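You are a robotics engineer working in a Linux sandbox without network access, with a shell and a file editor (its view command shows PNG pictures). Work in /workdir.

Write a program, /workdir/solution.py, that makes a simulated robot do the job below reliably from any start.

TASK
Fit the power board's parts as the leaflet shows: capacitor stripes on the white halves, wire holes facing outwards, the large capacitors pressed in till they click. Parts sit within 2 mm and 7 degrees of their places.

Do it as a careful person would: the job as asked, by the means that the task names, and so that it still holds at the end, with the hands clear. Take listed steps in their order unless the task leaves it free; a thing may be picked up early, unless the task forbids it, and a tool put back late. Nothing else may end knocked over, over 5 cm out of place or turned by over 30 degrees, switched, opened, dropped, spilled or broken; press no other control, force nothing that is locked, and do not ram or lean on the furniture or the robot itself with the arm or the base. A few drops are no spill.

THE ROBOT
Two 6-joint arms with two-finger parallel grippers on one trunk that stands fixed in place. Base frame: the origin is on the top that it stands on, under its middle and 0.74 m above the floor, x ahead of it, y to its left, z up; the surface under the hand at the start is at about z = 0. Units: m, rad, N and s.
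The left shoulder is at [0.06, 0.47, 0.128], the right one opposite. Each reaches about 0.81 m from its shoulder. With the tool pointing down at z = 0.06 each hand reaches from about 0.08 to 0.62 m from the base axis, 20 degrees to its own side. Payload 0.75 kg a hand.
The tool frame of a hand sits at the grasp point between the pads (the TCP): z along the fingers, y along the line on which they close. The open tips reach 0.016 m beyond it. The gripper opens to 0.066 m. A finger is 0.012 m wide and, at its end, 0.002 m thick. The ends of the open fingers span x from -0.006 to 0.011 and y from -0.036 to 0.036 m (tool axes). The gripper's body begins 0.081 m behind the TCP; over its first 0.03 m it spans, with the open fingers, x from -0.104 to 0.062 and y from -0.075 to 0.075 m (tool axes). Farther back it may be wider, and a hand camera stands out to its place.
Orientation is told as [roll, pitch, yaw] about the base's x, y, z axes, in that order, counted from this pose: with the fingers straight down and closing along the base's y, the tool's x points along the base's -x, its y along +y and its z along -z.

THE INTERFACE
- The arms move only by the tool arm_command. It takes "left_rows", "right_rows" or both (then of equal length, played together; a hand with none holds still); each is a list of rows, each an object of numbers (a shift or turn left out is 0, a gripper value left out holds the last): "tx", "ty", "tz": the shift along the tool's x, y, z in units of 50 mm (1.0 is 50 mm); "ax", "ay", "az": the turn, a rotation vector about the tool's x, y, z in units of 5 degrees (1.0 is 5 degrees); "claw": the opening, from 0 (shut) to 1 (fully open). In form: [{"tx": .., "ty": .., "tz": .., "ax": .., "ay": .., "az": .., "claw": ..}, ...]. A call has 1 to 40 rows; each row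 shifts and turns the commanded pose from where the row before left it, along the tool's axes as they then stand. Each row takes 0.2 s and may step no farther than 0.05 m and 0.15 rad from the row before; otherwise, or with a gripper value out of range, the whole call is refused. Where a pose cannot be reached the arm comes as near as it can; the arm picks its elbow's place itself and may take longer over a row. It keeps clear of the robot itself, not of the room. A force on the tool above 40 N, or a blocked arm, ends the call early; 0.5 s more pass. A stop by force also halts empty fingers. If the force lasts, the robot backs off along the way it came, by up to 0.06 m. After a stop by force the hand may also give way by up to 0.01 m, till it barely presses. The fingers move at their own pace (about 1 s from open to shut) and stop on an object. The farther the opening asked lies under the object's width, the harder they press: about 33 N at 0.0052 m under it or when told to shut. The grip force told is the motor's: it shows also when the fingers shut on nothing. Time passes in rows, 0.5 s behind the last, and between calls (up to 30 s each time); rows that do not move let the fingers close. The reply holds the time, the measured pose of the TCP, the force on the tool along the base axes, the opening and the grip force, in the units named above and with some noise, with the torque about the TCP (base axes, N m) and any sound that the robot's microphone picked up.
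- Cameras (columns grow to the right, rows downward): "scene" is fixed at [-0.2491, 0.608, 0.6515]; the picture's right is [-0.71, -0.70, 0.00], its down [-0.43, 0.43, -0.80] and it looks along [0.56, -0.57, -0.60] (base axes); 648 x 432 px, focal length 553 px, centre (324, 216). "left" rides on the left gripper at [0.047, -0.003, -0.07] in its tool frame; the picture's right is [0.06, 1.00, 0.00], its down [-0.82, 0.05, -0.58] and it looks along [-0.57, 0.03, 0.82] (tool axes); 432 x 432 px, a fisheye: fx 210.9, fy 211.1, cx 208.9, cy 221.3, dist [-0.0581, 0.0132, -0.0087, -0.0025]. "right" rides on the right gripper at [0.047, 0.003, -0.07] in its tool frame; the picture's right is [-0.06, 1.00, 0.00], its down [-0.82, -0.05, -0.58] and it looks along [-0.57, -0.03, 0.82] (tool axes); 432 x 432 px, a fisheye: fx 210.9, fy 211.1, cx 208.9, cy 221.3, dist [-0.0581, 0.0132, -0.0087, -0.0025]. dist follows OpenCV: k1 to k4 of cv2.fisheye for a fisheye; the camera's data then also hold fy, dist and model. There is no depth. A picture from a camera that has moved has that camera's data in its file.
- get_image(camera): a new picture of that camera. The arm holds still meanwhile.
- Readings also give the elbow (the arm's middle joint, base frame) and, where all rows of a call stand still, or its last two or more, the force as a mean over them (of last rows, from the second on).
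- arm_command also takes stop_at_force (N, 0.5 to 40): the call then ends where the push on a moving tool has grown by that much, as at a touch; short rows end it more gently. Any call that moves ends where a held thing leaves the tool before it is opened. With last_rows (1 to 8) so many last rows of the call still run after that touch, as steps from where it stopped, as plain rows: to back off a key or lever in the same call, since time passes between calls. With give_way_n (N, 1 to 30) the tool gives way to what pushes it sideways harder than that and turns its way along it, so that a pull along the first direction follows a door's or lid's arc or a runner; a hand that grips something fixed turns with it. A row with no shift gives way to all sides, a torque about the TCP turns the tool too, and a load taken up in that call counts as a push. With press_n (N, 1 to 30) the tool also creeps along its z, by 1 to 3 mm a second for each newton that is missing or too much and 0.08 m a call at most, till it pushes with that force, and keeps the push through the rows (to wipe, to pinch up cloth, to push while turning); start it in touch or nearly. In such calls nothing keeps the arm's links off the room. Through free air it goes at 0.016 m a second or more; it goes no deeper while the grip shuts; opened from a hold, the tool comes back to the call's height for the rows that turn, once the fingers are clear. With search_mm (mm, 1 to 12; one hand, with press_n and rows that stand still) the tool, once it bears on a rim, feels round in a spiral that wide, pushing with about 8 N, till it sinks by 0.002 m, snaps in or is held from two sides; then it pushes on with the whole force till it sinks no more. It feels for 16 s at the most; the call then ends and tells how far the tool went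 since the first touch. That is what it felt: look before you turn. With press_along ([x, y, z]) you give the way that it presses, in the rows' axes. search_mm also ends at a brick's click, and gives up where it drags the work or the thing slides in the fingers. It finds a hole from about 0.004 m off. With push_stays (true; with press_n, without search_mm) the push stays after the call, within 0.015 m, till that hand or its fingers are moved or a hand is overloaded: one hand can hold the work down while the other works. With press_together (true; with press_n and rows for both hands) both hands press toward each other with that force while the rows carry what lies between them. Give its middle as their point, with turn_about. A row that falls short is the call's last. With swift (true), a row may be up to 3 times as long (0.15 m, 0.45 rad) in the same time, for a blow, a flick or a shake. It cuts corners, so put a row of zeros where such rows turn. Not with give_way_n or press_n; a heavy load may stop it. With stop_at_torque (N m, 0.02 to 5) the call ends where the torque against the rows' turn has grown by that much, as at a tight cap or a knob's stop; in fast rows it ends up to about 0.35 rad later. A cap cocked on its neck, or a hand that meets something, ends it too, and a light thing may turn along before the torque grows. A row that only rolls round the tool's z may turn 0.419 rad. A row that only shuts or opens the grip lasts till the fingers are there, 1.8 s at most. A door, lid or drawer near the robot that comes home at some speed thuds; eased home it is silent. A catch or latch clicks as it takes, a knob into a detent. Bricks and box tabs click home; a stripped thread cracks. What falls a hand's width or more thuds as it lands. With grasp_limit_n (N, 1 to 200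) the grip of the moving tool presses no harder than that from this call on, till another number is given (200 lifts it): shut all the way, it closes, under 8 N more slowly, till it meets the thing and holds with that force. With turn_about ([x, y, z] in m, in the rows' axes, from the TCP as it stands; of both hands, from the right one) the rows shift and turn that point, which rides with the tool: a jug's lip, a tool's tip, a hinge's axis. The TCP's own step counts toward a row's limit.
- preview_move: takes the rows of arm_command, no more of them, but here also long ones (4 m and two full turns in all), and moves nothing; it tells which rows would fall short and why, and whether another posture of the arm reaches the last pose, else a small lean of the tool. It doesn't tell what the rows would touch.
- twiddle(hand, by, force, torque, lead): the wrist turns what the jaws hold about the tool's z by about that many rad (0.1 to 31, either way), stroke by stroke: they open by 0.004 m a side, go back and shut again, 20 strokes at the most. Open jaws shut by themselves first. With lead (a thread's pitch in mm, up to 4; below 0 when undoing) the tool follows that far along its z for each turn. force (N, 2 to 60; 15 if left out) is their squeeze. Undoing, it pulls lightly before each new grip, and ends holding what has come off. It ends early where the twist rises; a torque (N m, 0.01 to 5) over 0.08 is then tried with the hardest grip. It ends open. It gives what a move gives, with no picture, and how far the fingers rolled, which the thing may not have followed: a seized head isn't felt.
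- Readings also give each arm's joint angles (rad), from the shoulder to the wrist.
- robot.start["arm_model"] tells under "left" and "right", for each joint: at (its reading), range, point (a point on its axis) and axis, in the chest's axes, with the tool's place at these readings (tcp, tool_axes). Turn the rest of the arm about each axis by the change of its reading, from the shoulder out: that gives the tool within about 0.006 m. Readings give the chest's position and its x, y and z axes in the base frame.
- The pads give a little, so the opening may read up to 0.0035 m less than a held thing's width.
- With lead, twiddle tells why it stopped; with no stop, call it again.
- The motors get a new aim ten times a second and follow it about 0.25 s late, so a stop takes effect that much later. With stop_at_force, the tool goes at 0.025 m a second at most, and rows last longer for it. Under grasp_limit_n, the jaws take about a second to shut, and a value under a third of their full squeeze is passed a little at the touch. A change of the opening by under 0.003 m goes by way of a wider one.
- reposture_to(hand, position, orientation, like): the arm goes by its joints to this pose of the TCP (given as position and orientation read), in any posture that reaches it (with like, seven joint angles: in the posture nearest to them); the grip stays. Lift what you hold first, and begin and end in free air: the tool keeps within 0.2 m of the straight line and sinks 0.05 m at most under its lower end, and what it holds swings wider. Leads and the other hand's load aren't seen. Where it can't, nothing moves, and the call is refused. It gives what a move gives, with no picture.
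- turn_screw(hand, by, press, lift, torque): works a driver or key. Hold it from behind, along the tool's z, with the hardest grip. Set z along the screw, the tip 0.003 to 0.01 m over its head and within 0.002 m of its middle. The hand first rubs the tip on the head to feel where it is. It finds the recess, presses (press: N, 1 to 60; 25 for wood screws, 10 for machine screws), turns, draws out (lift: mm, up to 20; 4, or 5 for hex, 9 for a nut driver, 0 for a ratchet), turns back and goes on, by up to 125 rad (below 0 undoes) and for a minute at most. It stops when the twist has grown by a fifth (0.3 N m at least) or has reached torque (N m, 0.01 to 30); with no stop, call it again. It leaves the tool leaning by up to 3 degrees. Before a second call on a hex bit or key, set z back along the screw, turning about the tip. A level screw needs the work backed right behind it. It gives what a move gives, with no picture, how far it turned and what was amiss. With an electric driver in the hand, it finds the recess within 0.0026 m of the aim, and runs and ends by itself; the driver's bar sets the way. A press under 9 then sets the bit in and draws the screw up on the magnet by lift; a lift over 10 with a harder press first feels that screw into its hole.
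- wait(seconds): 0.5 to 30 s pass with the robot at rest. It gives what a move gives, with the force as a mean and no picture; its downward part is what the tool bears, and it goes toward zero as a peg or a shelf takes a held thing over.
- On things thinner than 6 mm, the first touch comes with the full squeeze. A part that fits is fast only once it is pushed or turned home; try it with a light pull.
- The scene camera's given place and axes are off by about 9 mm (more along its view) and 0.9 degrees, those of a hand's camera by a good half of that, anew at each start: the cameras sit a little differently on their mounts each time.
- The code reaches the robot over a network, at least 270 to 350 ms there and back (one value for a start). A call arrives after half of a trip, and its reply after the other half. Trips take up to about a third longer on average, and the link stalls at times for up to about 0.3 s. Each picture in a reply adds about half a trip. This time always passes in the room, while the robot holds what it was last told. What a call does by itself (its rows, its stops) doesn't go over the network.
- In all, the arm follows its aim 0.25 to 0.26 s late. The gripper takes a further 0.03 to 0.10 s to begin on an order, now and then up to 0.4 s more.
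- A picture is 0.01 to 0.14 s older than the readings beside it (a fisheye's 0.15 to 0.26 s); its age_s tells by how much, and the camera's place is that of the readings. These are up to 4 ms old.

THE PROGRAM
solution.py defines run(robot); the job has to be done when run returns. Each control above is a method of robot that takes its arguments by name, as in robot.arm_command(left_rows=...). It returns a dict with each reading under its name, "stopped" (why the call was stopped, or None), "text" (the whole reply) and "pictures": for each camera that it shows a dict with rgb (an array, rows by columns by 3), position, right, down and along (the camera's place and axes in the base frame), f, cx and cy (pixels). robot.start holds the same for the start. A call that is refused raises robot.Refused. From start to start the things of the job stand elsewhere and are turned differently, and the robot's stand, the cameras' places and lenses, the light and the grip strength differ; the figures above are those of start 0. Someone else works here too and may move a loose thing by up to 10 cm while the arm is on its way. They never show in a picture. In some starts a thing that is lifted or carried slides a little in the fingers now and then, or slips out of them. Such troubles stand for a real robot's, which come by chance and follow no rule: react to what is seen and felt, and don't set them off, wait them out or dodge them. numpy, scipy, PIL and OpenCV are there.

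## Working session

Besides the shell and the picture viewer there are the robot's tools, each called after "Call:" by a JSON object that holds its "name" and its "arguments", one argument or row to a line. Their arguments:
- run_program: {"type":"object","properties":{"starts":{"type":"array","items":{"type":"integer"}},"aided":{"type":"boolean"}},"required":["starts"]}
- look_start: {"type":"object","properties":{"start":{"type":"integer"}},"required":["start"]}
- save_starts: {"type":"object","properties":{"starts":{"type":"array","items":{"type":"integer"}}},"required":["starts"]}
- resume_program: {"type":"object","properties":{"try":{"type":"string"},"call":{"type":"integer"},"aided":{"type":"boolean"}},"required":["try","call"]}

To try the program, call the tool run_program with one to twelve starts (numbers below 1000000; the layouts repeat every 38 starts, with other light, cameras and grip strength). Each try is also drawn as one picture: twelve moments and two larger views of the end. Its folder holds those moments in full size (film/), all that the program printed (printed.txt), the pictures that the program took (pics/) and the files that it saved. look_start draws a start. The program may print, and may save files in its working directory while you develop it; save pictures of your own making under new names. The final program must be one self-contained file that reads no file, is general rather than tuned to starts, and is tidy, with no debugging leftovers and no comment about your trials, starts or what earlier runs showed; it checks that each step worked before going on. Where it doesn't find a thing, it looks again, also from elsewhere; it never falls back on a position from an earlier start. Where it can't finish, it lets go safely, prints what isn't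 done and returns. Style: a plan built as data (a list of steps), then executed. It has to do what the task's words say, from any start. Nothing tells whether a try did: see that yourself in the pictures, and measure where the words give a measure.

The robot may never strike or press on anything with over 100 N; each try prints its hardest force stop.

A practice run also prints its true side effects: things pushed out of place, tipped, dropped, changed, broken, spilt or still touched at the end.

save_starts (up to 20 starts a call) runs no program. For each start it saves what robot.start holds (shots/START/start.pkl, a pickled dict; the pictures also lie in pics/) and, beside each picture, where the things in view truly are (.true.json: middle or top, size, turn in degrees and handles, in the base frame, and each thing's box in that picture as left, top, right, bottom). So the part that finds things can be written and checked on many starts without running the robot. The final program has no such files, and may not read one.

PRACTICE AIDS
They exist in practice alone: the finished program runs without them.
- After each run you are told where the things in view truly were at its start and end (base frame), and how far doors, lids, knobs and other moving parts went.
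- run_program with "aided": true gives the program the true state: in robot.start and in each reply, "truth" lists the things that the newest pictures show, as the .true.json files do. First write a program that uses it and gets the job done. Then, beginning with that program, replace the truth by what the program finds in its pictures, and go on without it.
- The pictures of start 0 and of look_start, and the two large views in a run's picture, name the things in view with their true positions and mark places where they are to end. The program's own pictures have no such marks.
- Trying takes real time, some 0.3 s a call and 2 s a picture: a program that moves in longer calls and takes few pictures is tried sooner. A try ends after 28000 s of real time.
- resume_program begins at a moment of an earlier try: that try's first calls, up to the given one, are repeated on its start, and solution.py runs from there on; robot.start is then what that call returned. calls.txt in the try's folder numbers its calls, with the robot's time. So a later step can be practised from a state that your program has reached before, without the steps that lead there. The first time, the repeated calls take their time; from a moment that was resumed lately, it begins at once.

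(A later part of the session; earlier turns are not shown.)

View /workdir/tmp/m.png

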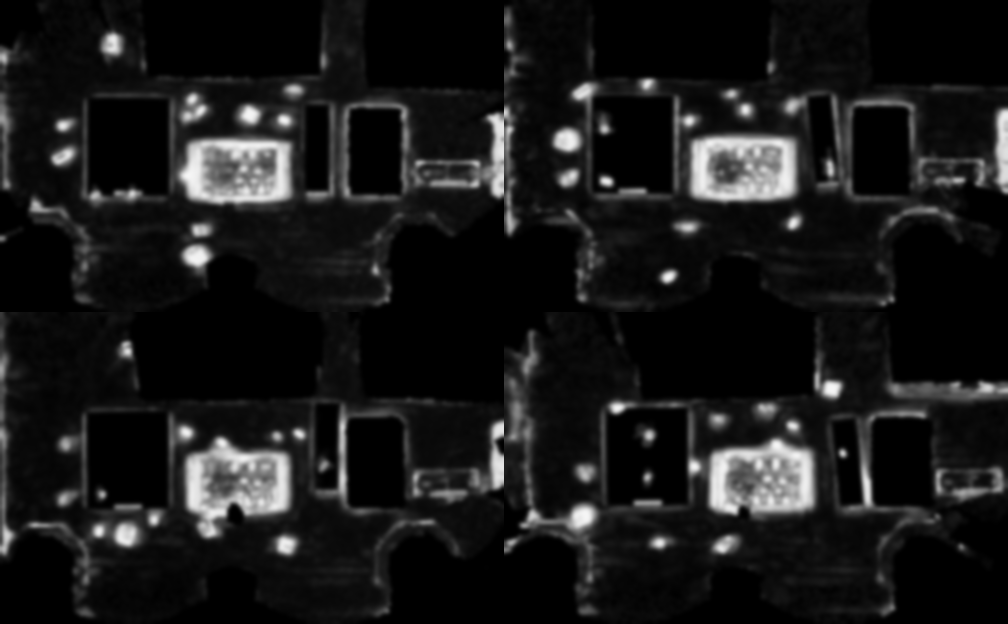

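```bash
cd /workdir; wc -l src/*.py; cat src/10_*.py src/15_*.py src/20_*.py src/30_*.py
```

```text
    99 src/10_geometry.py
    90 src/15_solids.py
   114 src/20_view.py
   118 src/30_kinematics.py
   184 src/35_arm.py
    55 src/37_travel.py
   189 src/40_board.py
    46 src/41_pattern.py
   230 src/45_models.py
    66 src/46_kinds.py
   269 src/47_fit.py
   174 src/50_survey.py
   117 src/60_cell.py
   192 src/62_bench.py
   169 src/65_grasps.py
   230 src/70_handling.py
   128 src/72_blocks.py
   149 src/75_fitting.py
   128 src/80_job.py
  2747 total
import itertools
from collections.abc import Callable
from contextlib import suppress
from dataclasses import dataclass
from functools import cached_property, lru_cache

import cv2
import numpy as np
from scipy.optimize import least_squares
from scipy.sparse import csr_array
from scipy.spatial import cKDTree

MM = 1e-3
DEG = np.pi / 180
UP = np.array([0.0, 0.0, 1.0])


# ---------------------------------------------------------------- geometry

def rx(a):
    c, s = np.cos(a), np.sin(a)
    return np.array([[1, 0, 0], [0, c, -s], [0, s, c]])


def ry(a):
    c, s = np.cos(a), np.sin(a)
    return np.array([[c, 0, s], [0, 1, 0], [-s, 0, c]])


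def rz(a):
    c, s = np.cos(a), np.sin(a)
    return np.array([[c, -s, 0], [s, c, 0], [0, 0, 1]])


def turn(vector):
    """The rotation matrix of a rotation vector."""
    return cv2.Rodrigues(np.array(vector, float))[0]


def rotvec(R):
    """The rotation vector of a rotation matrix."""
    v = np.array([R[2, 1] - R[1, 2], R[0, 2] - R[2, 0], R[1, 0] - R[0, 1]]) / 2
    s, c = np.linalg.norm(v), (np.trace(R) - 1) / 2
    if s > 1e-6:
        return v * (np.arctan2(s, c) / s)
    return v if c > 0 else cv2.Rodrigues(np.array(R, float))[0].ravel()


def pose(R=None, p=(0, 0, 0)):
    M = np.eye(4)
    if R is not None:
        M[:3, :3] = R
    M[:3, 3] = p
    return M


def shift(x=0.0, y=0.0, z=0.0):
    return pose(None, (x, y, z))


def inverse(M):
    return pose(M[:3, :3].T, -M[:3, :3].T @ M[:3, 3])


def from_twist(x):
    """The pose of six numbers: a rotation vector and a shift."""
    return pose(turn(x[:3]), x[3:6])


def to_twist(M):
    return np.concatenate([rotvec(M[:3, :3]), M[:3, 3]])


def moved(M, points):
    return np.asarray(points) @ M[:3, :3].T + M[:3, 3]


def unit(v):
    return v / np.maximum(np.linalg.norm(v, axis=-1, keepdims=True), 1e-12)


def blend(A, B, t):
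    """The pose at the share t of the straight way from A to B."""
    R = A[:3, :3] @ turn(t * rotvec(A[:3, :3].T @ B[:3, :3]))
    return pose(R, A[:3, 3] * (1 - t) + B[:3, 3] * t)


def apart(A, B):
    """Distance and angle between two poses."""
    return np.linalg.norm(A[:3, 3] - B[:3, 3]), np.linalg.norm(rotvec(A[:3, :3].T @ B[:3, :3]))


DOWN = np.diag([-1.0, 1.0, -1.0])


def pointing(yaw=0.0, pitch=0.0, roll=0.0):
    """A tool orientation, counted from the fingers pointing straight down."""
    return rz(yaw) @ ry(pitch) @ rx(roll) @ DOWN


# ---------------------------------------------------------------- solids

class Solids:
    """Convex bodies, each given by its corners and its faces' outward normals."""

    FAR = 0.06

    def __init__(self, corners=np.zeros((0, 16, 3)), normals=np.zeros((0, 10, 3))):
        self.corners, self.normals = corners, normals

    def __add__(self, other):
        return Solids(np.concatenate([self.corners, other.corners]), np.concatenate([self.normals, other.normals]))

    def __getitem__(self, index):
        return Solids(self.corners[index], self.normals[index])

    def at(self, M):
        return Solids(moved(M, self.corners), self.normals @ M[:3, :3].T)

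    @cached_property
    def bounds(self):
        return self.corners.min(1), self.corners.max(1)

    @cached_property
    def offsets(self):
        return (self.normals @ self.corners.transpose(0, 2, 1)).max(2)

    def gap(self, other):
        """The least room between these bodies and those, never overrated; below 0 they overlap."""
        (low, high), (other_low, other_high) = self.bounds, other.bounds
        room = np.maximum(low[:, None] - other_high, other_low - high[:, None]).max(2)
        i, j = np.nonzero(room < self.FAR)
        if not len(i):
            return self.FAR
        room = room[i, j]
        for a, m, b, n in ((self, i, other, j), (other, j, self, i)):
            beyond = (a.normals[m] @ b.corners[n].transpose(0, 2, 1)).min(2) - a.offsets[m]
            room = np.maximum(room, beyond.max(1))
        return min(room.min(), self.FAR)

    def in_cone(self, eye, along, slope):
        """Those of the bodies that may show in a cone of sight."""
        low, high = self.bounds
        way, radius = (low + high) / 2 - eye, np.linalg.norm(high - low, axis=1) / 2
        ahead = way @ along
        return self[np.linalg.norm(way - ahead[:, None] * along, axis=1) < ahead * slope + radius * np.hypot(1, slope)]

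    def first_hit(self, eye, directions):
        """How far rays from the eye go till they meet a body."""
        first = np.full(len(directions), np.inf)
        for normals, offsets in zip(self.normals, self.offsets):
            slope = normals @ directions.T
            ahead = (offsets - normals @ eye)[:, None] / np.where(abs(slope) < 1e-9, 1e-9, slope)
            enter, leave = np.where(slope <= -1e-9, ahead, 0).max(0), np.where(slope > -1e-9, ahead, np.inf).min(0)
            first = np.where(enter < leave, np.minimum(enter, first), first)
        return first


def prism(bottom, top):
    """The body between two polygons of four or eight corners (mm)."""
    bottom, top = np.array(bottom) * MM, np.array(top) * MM
    corners = np.vstack([bottom, top])
    sides = np.cross(np.roll(top, 1, 0) - bottom, np.roll(bottom, 1, 0) - top)
    ends = [np.cross(p[len(p) // 2] - p[0], p[-1] - p[1]) for p in (bottom, top)]
    normals = unit(np.vstack([sides, *ends]))
    on_faces = np.vstack([(bottom + top) / 2, bottom.mean(0), top.mean(0)])
    normals *= np.sign(((on_faces - corners.mean(0)) * normals).sum(1))[:, None]
    return Solids(np.resize(corners, (1, 16, 3)), np.resize(normals, (1, 10, 3)))


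def rectangle(x, y, z):
    return [(x[0], y[0], z), (x[1], y[0], z), (x[1], y[1], z), (x[0], y[1], z)]


def box(x, y, z):
    """A box from its spans in mm."""
    return prism(rectangle(x, y, z[0]), rectangle(x, y, z[1]))


def column(radius, z):
    """An eight-sided body round a cylinder on the z axis (mm)."""
    angles = (np.arange(8) + 0.5) * np.pi / 4
    ring = np.c_[np.cos(angles), np.sin(angles), 0 * angles] * radius * 1.05
    return prism(ring + UP * z[0], ring + UP * z[1])


def together(solids):
    return sum(solids, Solids())


# ---------------------------------------------------------------- pictures

def tints(rgb, grey):
    """Log brightness, log red/green and log blue/green beside the table's grey."""
    red, green, blue = np.moveaxis(np.log((rgb + np.float32(10)) / (grey + 10).astype(np.float32)), -1, 0)
    return np.stack([(red + green + blue) / 3, red - green, blue - green], -1)


def table_grey(rgb, usual=None):
    """The colour of the bare table in a picture. Without the camera's usual one, the table must fill much of it."""
    pixels = rgb[::5, ::5].reshape(-1, 3).astype(float)
    usual = np.median(pixels[pixels[:, 1] > 70], 0) if usual is None else usual
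    plain = (abs(tints(pixels, usual)) < (0.35, 0.07, 0.07)).all(1)
    return np.median(pixels[plain], 0) if plain.sum() > 200 else usual


class View:
    """A picture with its lens and its camera's pose."""

    WIDEST = 1.35
    CIRCLE = 205

    def __init__(self, data, grey=None):
        self.rgb = np.asarray(data["rgb"], np.uint8)
        self.grey = table_grey(self.rgb, grey)
        self.focal = np.array([data["f"], data.get("fy", data["f"])])
        self.centre = np.array([data["cx"], data["cy"]])
        self.dist = np.array(data["dist"]) if data.get("model") == "fisheye" else None
        u, _, v = np.linalg.svd(np.array([data["right"], data["down"], data["along"]]).T)
        self.told = pose(u @ v, data["position"])
        self.pose = self.told
        self.arm = None
        self.joints = None
        self.blockers, self.clear = Solids(), None

    def _bent(self, t):
        u, k = t * t, self.dist
        return t * (1 + u * (k[0] + u * (k[1] + u * (k[2] + u * k[3]))))

    def pixels(self, points, camera=None):
        camera = self.pose if camera is None else camera
        X = (points - camera[:3, 3]) @ camera[:3, :3]
        if self.dist is None:
            return X[..., :2] / np.maximum(X[..., 2:], 1e-6) * self.focal + self.centre
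        r = np.maximum(np.hypot(X[..., 0], X[..., 1]), 1e-12)
        bent = self._bent(np.minimum(np.arctan2(r, X[..., 2]), self.WIDEST))
        return X[..., :2] * (bent / r)[..., None] * self.focal + self.centre

    def rays(self, uv, camera=None):
        camera = self.pose if camera is None else camera
        m = (np.asarray(uv, float) - self.centre) / self.focal
        r = np.maximum(np.hypot(m[..., 0], m[..., 1]), 1e-12)
        if self.dist is None:
            t = np.arctan(r)
        else:
            table = np.linspace(0, self.WIDEST, 400)
            t = np.interp(r, self._bent(table), table)
        local = np.concatenate([m * (np.sin(t) / r)[..., None], np.cos(t)[..., None]], -1)
        return local @ camera[:3, :3].T

    def shows(self, uv):
        """Whether these pixels lie in the picture and inside the lens' circle."""
        inside = ((uv > 2) & (uv < np.array(self.rgb.shape[1::-1]) - 3)).all(-1)
        return inside if self.dist is None else inside & (np.linalg.norm(uv - self.centre, axis=-1) < self.CIRCLE)

    def block(self, solids):
        """Adds things that block the sight."""
        self.blockers, self.clear = self.blockers + solids, None

    def worth(self, points):
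        """How good this picture is for points on the table: best from near by and from above, and unblocked."""
        if self.clear is None:
            uv = np.stack(np.meshgrid(*(np.arange(0, n, 4) + 1.5 for n in self.rgb.shape[1::-1])), -1)
            tall = self.blockers[self.blockers.bounds[1][:, 2] > 0.035]
            free = np.isinf(tall.first_hit(self.pose[:3, 3], self.rays(uv).reshape(-1, 3))).reshape(uv.shape[:2])
            self.clear = cv2.erode((free & self.shows(uv)).astype(np.float32), np.ones((5, 5)))
        way = points - self.pose[:3, 3]
        squared = (way * way).sum(-1)
        return sample(self.clear, (self.pixels(points) - 1.5) / 4) * way[..., 2] ** 4 / squared ** 3 * (squared < 0.42 ** 2)

    def flat(self, plane, reach, scale, blockers=Solids()):
        """A rectangle of a plane, redrawn at so many pixels to a millimetre: its colours, and where it is in sight."""
        xs, ys = (np.arange(-round(r * scale), round(r * scale) + 1) / scale for r in reach)
        points = moved(plane, np.stack(np.broadcast_arrays(xs, ys[:, None], 0.0), -1) * MM)
        uv, step = self.pixels(points), max(1, round(2 * scale))
        ways = points[::step, ::step] - self.pose[:3, 3]
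        depth = (self.blockers + blockers).first_hit(self.pose[:3, 3], unit(ways).reshape(-1, 3)).reshape(ways.shape[:2])
        free = cv2.erode(np.float32(depth > np.linalg.norm(ways, axis=-1) - 0.003), np.ones((3, 3)))
        free = cv2.resize(free, uv.shape[1::-1], interpolation=cv2.INTER_NEAREST) * self.shows(uv)
        return sample(self.rgb.astype(np.float32), uv) / self.grey.astype(np.float32), free


def detail(values, seen):
    """The fine pattern of a picture that is only partly in sight."""
    fine, coarse = (cv2.GaussianBlur(values * seen, (0, 0), blur) / (cv2.GaussianBlur(seen, (0, 0), blur) + 1e-4)
                    for blur in (1.2, 5))
    return (fine - coarse) * (seen > 0)


def agreement(a, b):
    """How alike two patterns are, up to 1."""
    return (a * b).sum() / np.sqrt((a * a).sum() * (b * b).sum() + 1e-12)


def sample(image, uv):
    """The image's values at an array of pixel places."""
    flat = np.asarray(uv, np.float32).reshape(-1, 2)
    n = len(flat)
    grid = np.zeros((max(1, -(-n // 1024)) * 1024, 2), np.float32)
    grid[:n] = flat
    values = cv2.remap(image, grid.reshape(-1, 1024, 2), None, cv2.INTER_LINEAR)
    return values.reshape((-1,) + image.shape[2:])[:n].reshape(uv.shape[:-1] + image.shape[2:])


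# ---------------------------------------------------------------- kinematics

SIDE = {"left": 1.0, "right": -1.0}
ELBOW_OFFSET, UPPER_ARM, FOREARM, HAND = 0.05955, 0.3, 0.3, 0.19974
STRETCHED = 0.3
JOINT_LOW = np.array([-3.054, -1.815, 0.035, -3.054, -1.833, -3.054])
JOINT_HIGH = np.array([3.054, 1.222, 3.107, 3.054, 2.199, 3.054])
EASY_LOW = np.array([-1.5, -1.2, 0.42, -2.6, 0.25, -2.96])
EASY_HIGH = np.array([2.2, 1.17, 3.0, 2.6, 2.13, 2.96])

# A finger's cross sections from its tip back: z, span in x and span in y from its pad (mm).
FINGER = [(16, (0, 10), (0, 2)), (0, (-6, 12), (0.5, 7.5)), (-35, (-22, 17), (2, 20)),
          (-52, (-30, 30), (3, 25)), (-80, (-27, 27), (3, 25))]
PALM = (box((-34, 34), (-75, 75), (-112, -77)) + box((30, 62), (-15, 15), (-118, -64))
        + box((-112, -30), (-24, 24), (-142, -86)) + column(42, (-225, -110)))
FOREARM_BODY = column(36, (-35, 310))
UPPER_ARM_BODY = box((-30, 30), (-35, 35), (0, 270)) + box((-30, 100), (-48, 48), (255, 335))
BASE_BODY = column(100, (-128, -112)) + column(68, (-112, 30)) + box((-200, -60), (-50, 50), (-128, -80))
BASE_GUARD = column(112, (-128, -92)) + column(95, (-92, -45)) + column(80, (-45, 40))
FINGER_BODY = together(prism(rectangle(x0, y0, z0), rectangle(x1, y1, z1))
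                       for (z0, x0, y0), (z1, x1, y1) in zip(FINGER, FINGER[1:]))
PAD = np.array([0.004, 0.0, 0.009])


def fingers(opening):
    one = FINGER_BODY.at(shift(y=opening / 2))
    return one + one.at(np.diag([1.0, -1, 1, 1]))


def hand(opening):
    return fingers(opening) + PALM


class Kinematics:
    """One arm's joints and tool, as its motors tell them and as they truly lie."""

    SPREAD = np.repeat([0.02, 0.003, 0.04, 0.04, 0.012, 0.005, 0.004], 3)

    def __init__(self, side, start):
        self.side, self.sign = side, -SIDE[side]
        model = start["arm_model"][side]
        chest = np.array(start["chest position"])
        self.shoulder = chest + model["point"][1]
        self.base, self.guard = BASE_BODY.at(shift(*self.shoulder)), BASE_GUARD.at(shift(*self.shoulder))
        tool = self.nominal(np.array(model["at"])[[0, 1, 3, 4, 5, 6]])
        view = View(start["pictures"][side])
        self.told_mount, self.grey = inverse(tool) @ view.told, view.grey
        self.set_errors(np.zeros(len(self.SPREAD)))

    def set_errors(self, x):
        """Takes the errors of the stand (6), the joints (6), the camera's mount (6) and sag (3)."""
        self.errors = x
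        self.stand = shift(*self.shoulder) @ from_twist(x[:6]) @ shift(*-self.shoulder)
        self.mount = self.told_mount @ from_twist(x[12:18])

    def chain(self, q):
        """The nominal poses of the tool, the forearm and the upper arm."""
        upper = rz(self.sign * q[0]) @ ry(q[1])
        elbow = self.shoulder + upper @ [ELBOW_OFFSET, 0, UPPER_ARM]
        fore = upper @ ry(q[2])
        wrist = elbow + fore[:, 2] * FOREARM
        R = fore @ rz(self.sign * q[3]) @ ry(q[4]) @ rz(self.sign * q[5])
        return pose(R, wrist + R[:, 2] * HAND), pose(fore, elbow), pose(upper, self.shoulder)

    def nominal(self, q):
        return self.chain(q)[0]

    def nominal_joints(self, tool):
        """The joints for a nominal tool pose. Beyond the arm's length they stretch it towards that pose."""
        w = tool[:3, 3] - tool[:3, 2] * HAND - self.shoulder
        upper, bend = np.hypot(ELBOW_OFFSET, UPPER_ARM), np.arctan2(ELBOW_OFFSET, UPPER_ARM)
        c = np.clip((w @ w - upper ** 2 - FOREARM ** 2) / (2 * upper * FOREARM), -1, 1)
        waist, elbow = np.arctan2(w[1], w[0]), np.arccos(c)
        lift = np.arctan2(np.hypot(w[0], w[1]), w[2])
        lift -= np.arctan2(FOREARM * np.sin(elbow), upper + FOREARM * c)
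        X = (rz(waist) @ ry(lift + elbow)).T @ tool[:3, :3]
        return np.array([self.sign * waist, lift - bend, elbow + bend,
                         self.sign * np.arctan2(X[1, 2], X[0, 2]),
                         np.arccos(np.clip(X[2, 2], -1, 1)),
                         self.sign * np.arctan2(X[2, 1], -X[2, 0])])

    @staticmethod
    def load(q):
        """The moments of the arm's weight on its joints, roughly."""
        fore = q[1] + q[2]
        wrist = np.sin(fore) * np.cos(q[4]) + np.cos(fore) * np.sin(q[4]) * np.cos(q[3])
        return np.array([0, np.sin(q[1] + 0.2) + 0.6 * np.sin(fore), np.sin(fore), 0, wrist, 0])

    def joint_errors(self, q):
        """How far the links lie from the motors' angles."""
        return self.errors[6:12] + np.repeat(self.errors[18:21], 2) * self.load(q)

    def tool(self, q):
        return self.stand @ self.nominal(q + self.joint_errors(q))

    def camera(self, q):
        return self.tool(q) @ self.mount

    def joints(self, tool):
        """The motors' angles that bring the tool truly to this pose, or None."""
        q = self.nominal_joints(inverse(self.stand) @ tool)
        if q[2] < STRETCHED:
            return None
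        q = q - self.joint_errors(q - self.errors[6:12])
        q[5] = (q[5] + np.pi) % (2 * np.pi) - np.pi
        return q

    def reach(self, tool):
        """Like joints, but only well within the joints' ranges and clear of straight postures."""
        q = self.joints(tool)
        return q if q is not None and np.all(q > EASY_LOW) and np.all(q < EASY_HIGH) else None

    def bodies(self, q, carried):
        """What the tool carries, with the forearm, and apart from them the upper arm."""
        tool, fore, upper = (self.stand @ M for M in self.chain(q + self.joint_errors(q)))
        return carried.at(tool) + FOREARM_BODY.at(fore), UPPER_ARM_BODY.at(upper)
```

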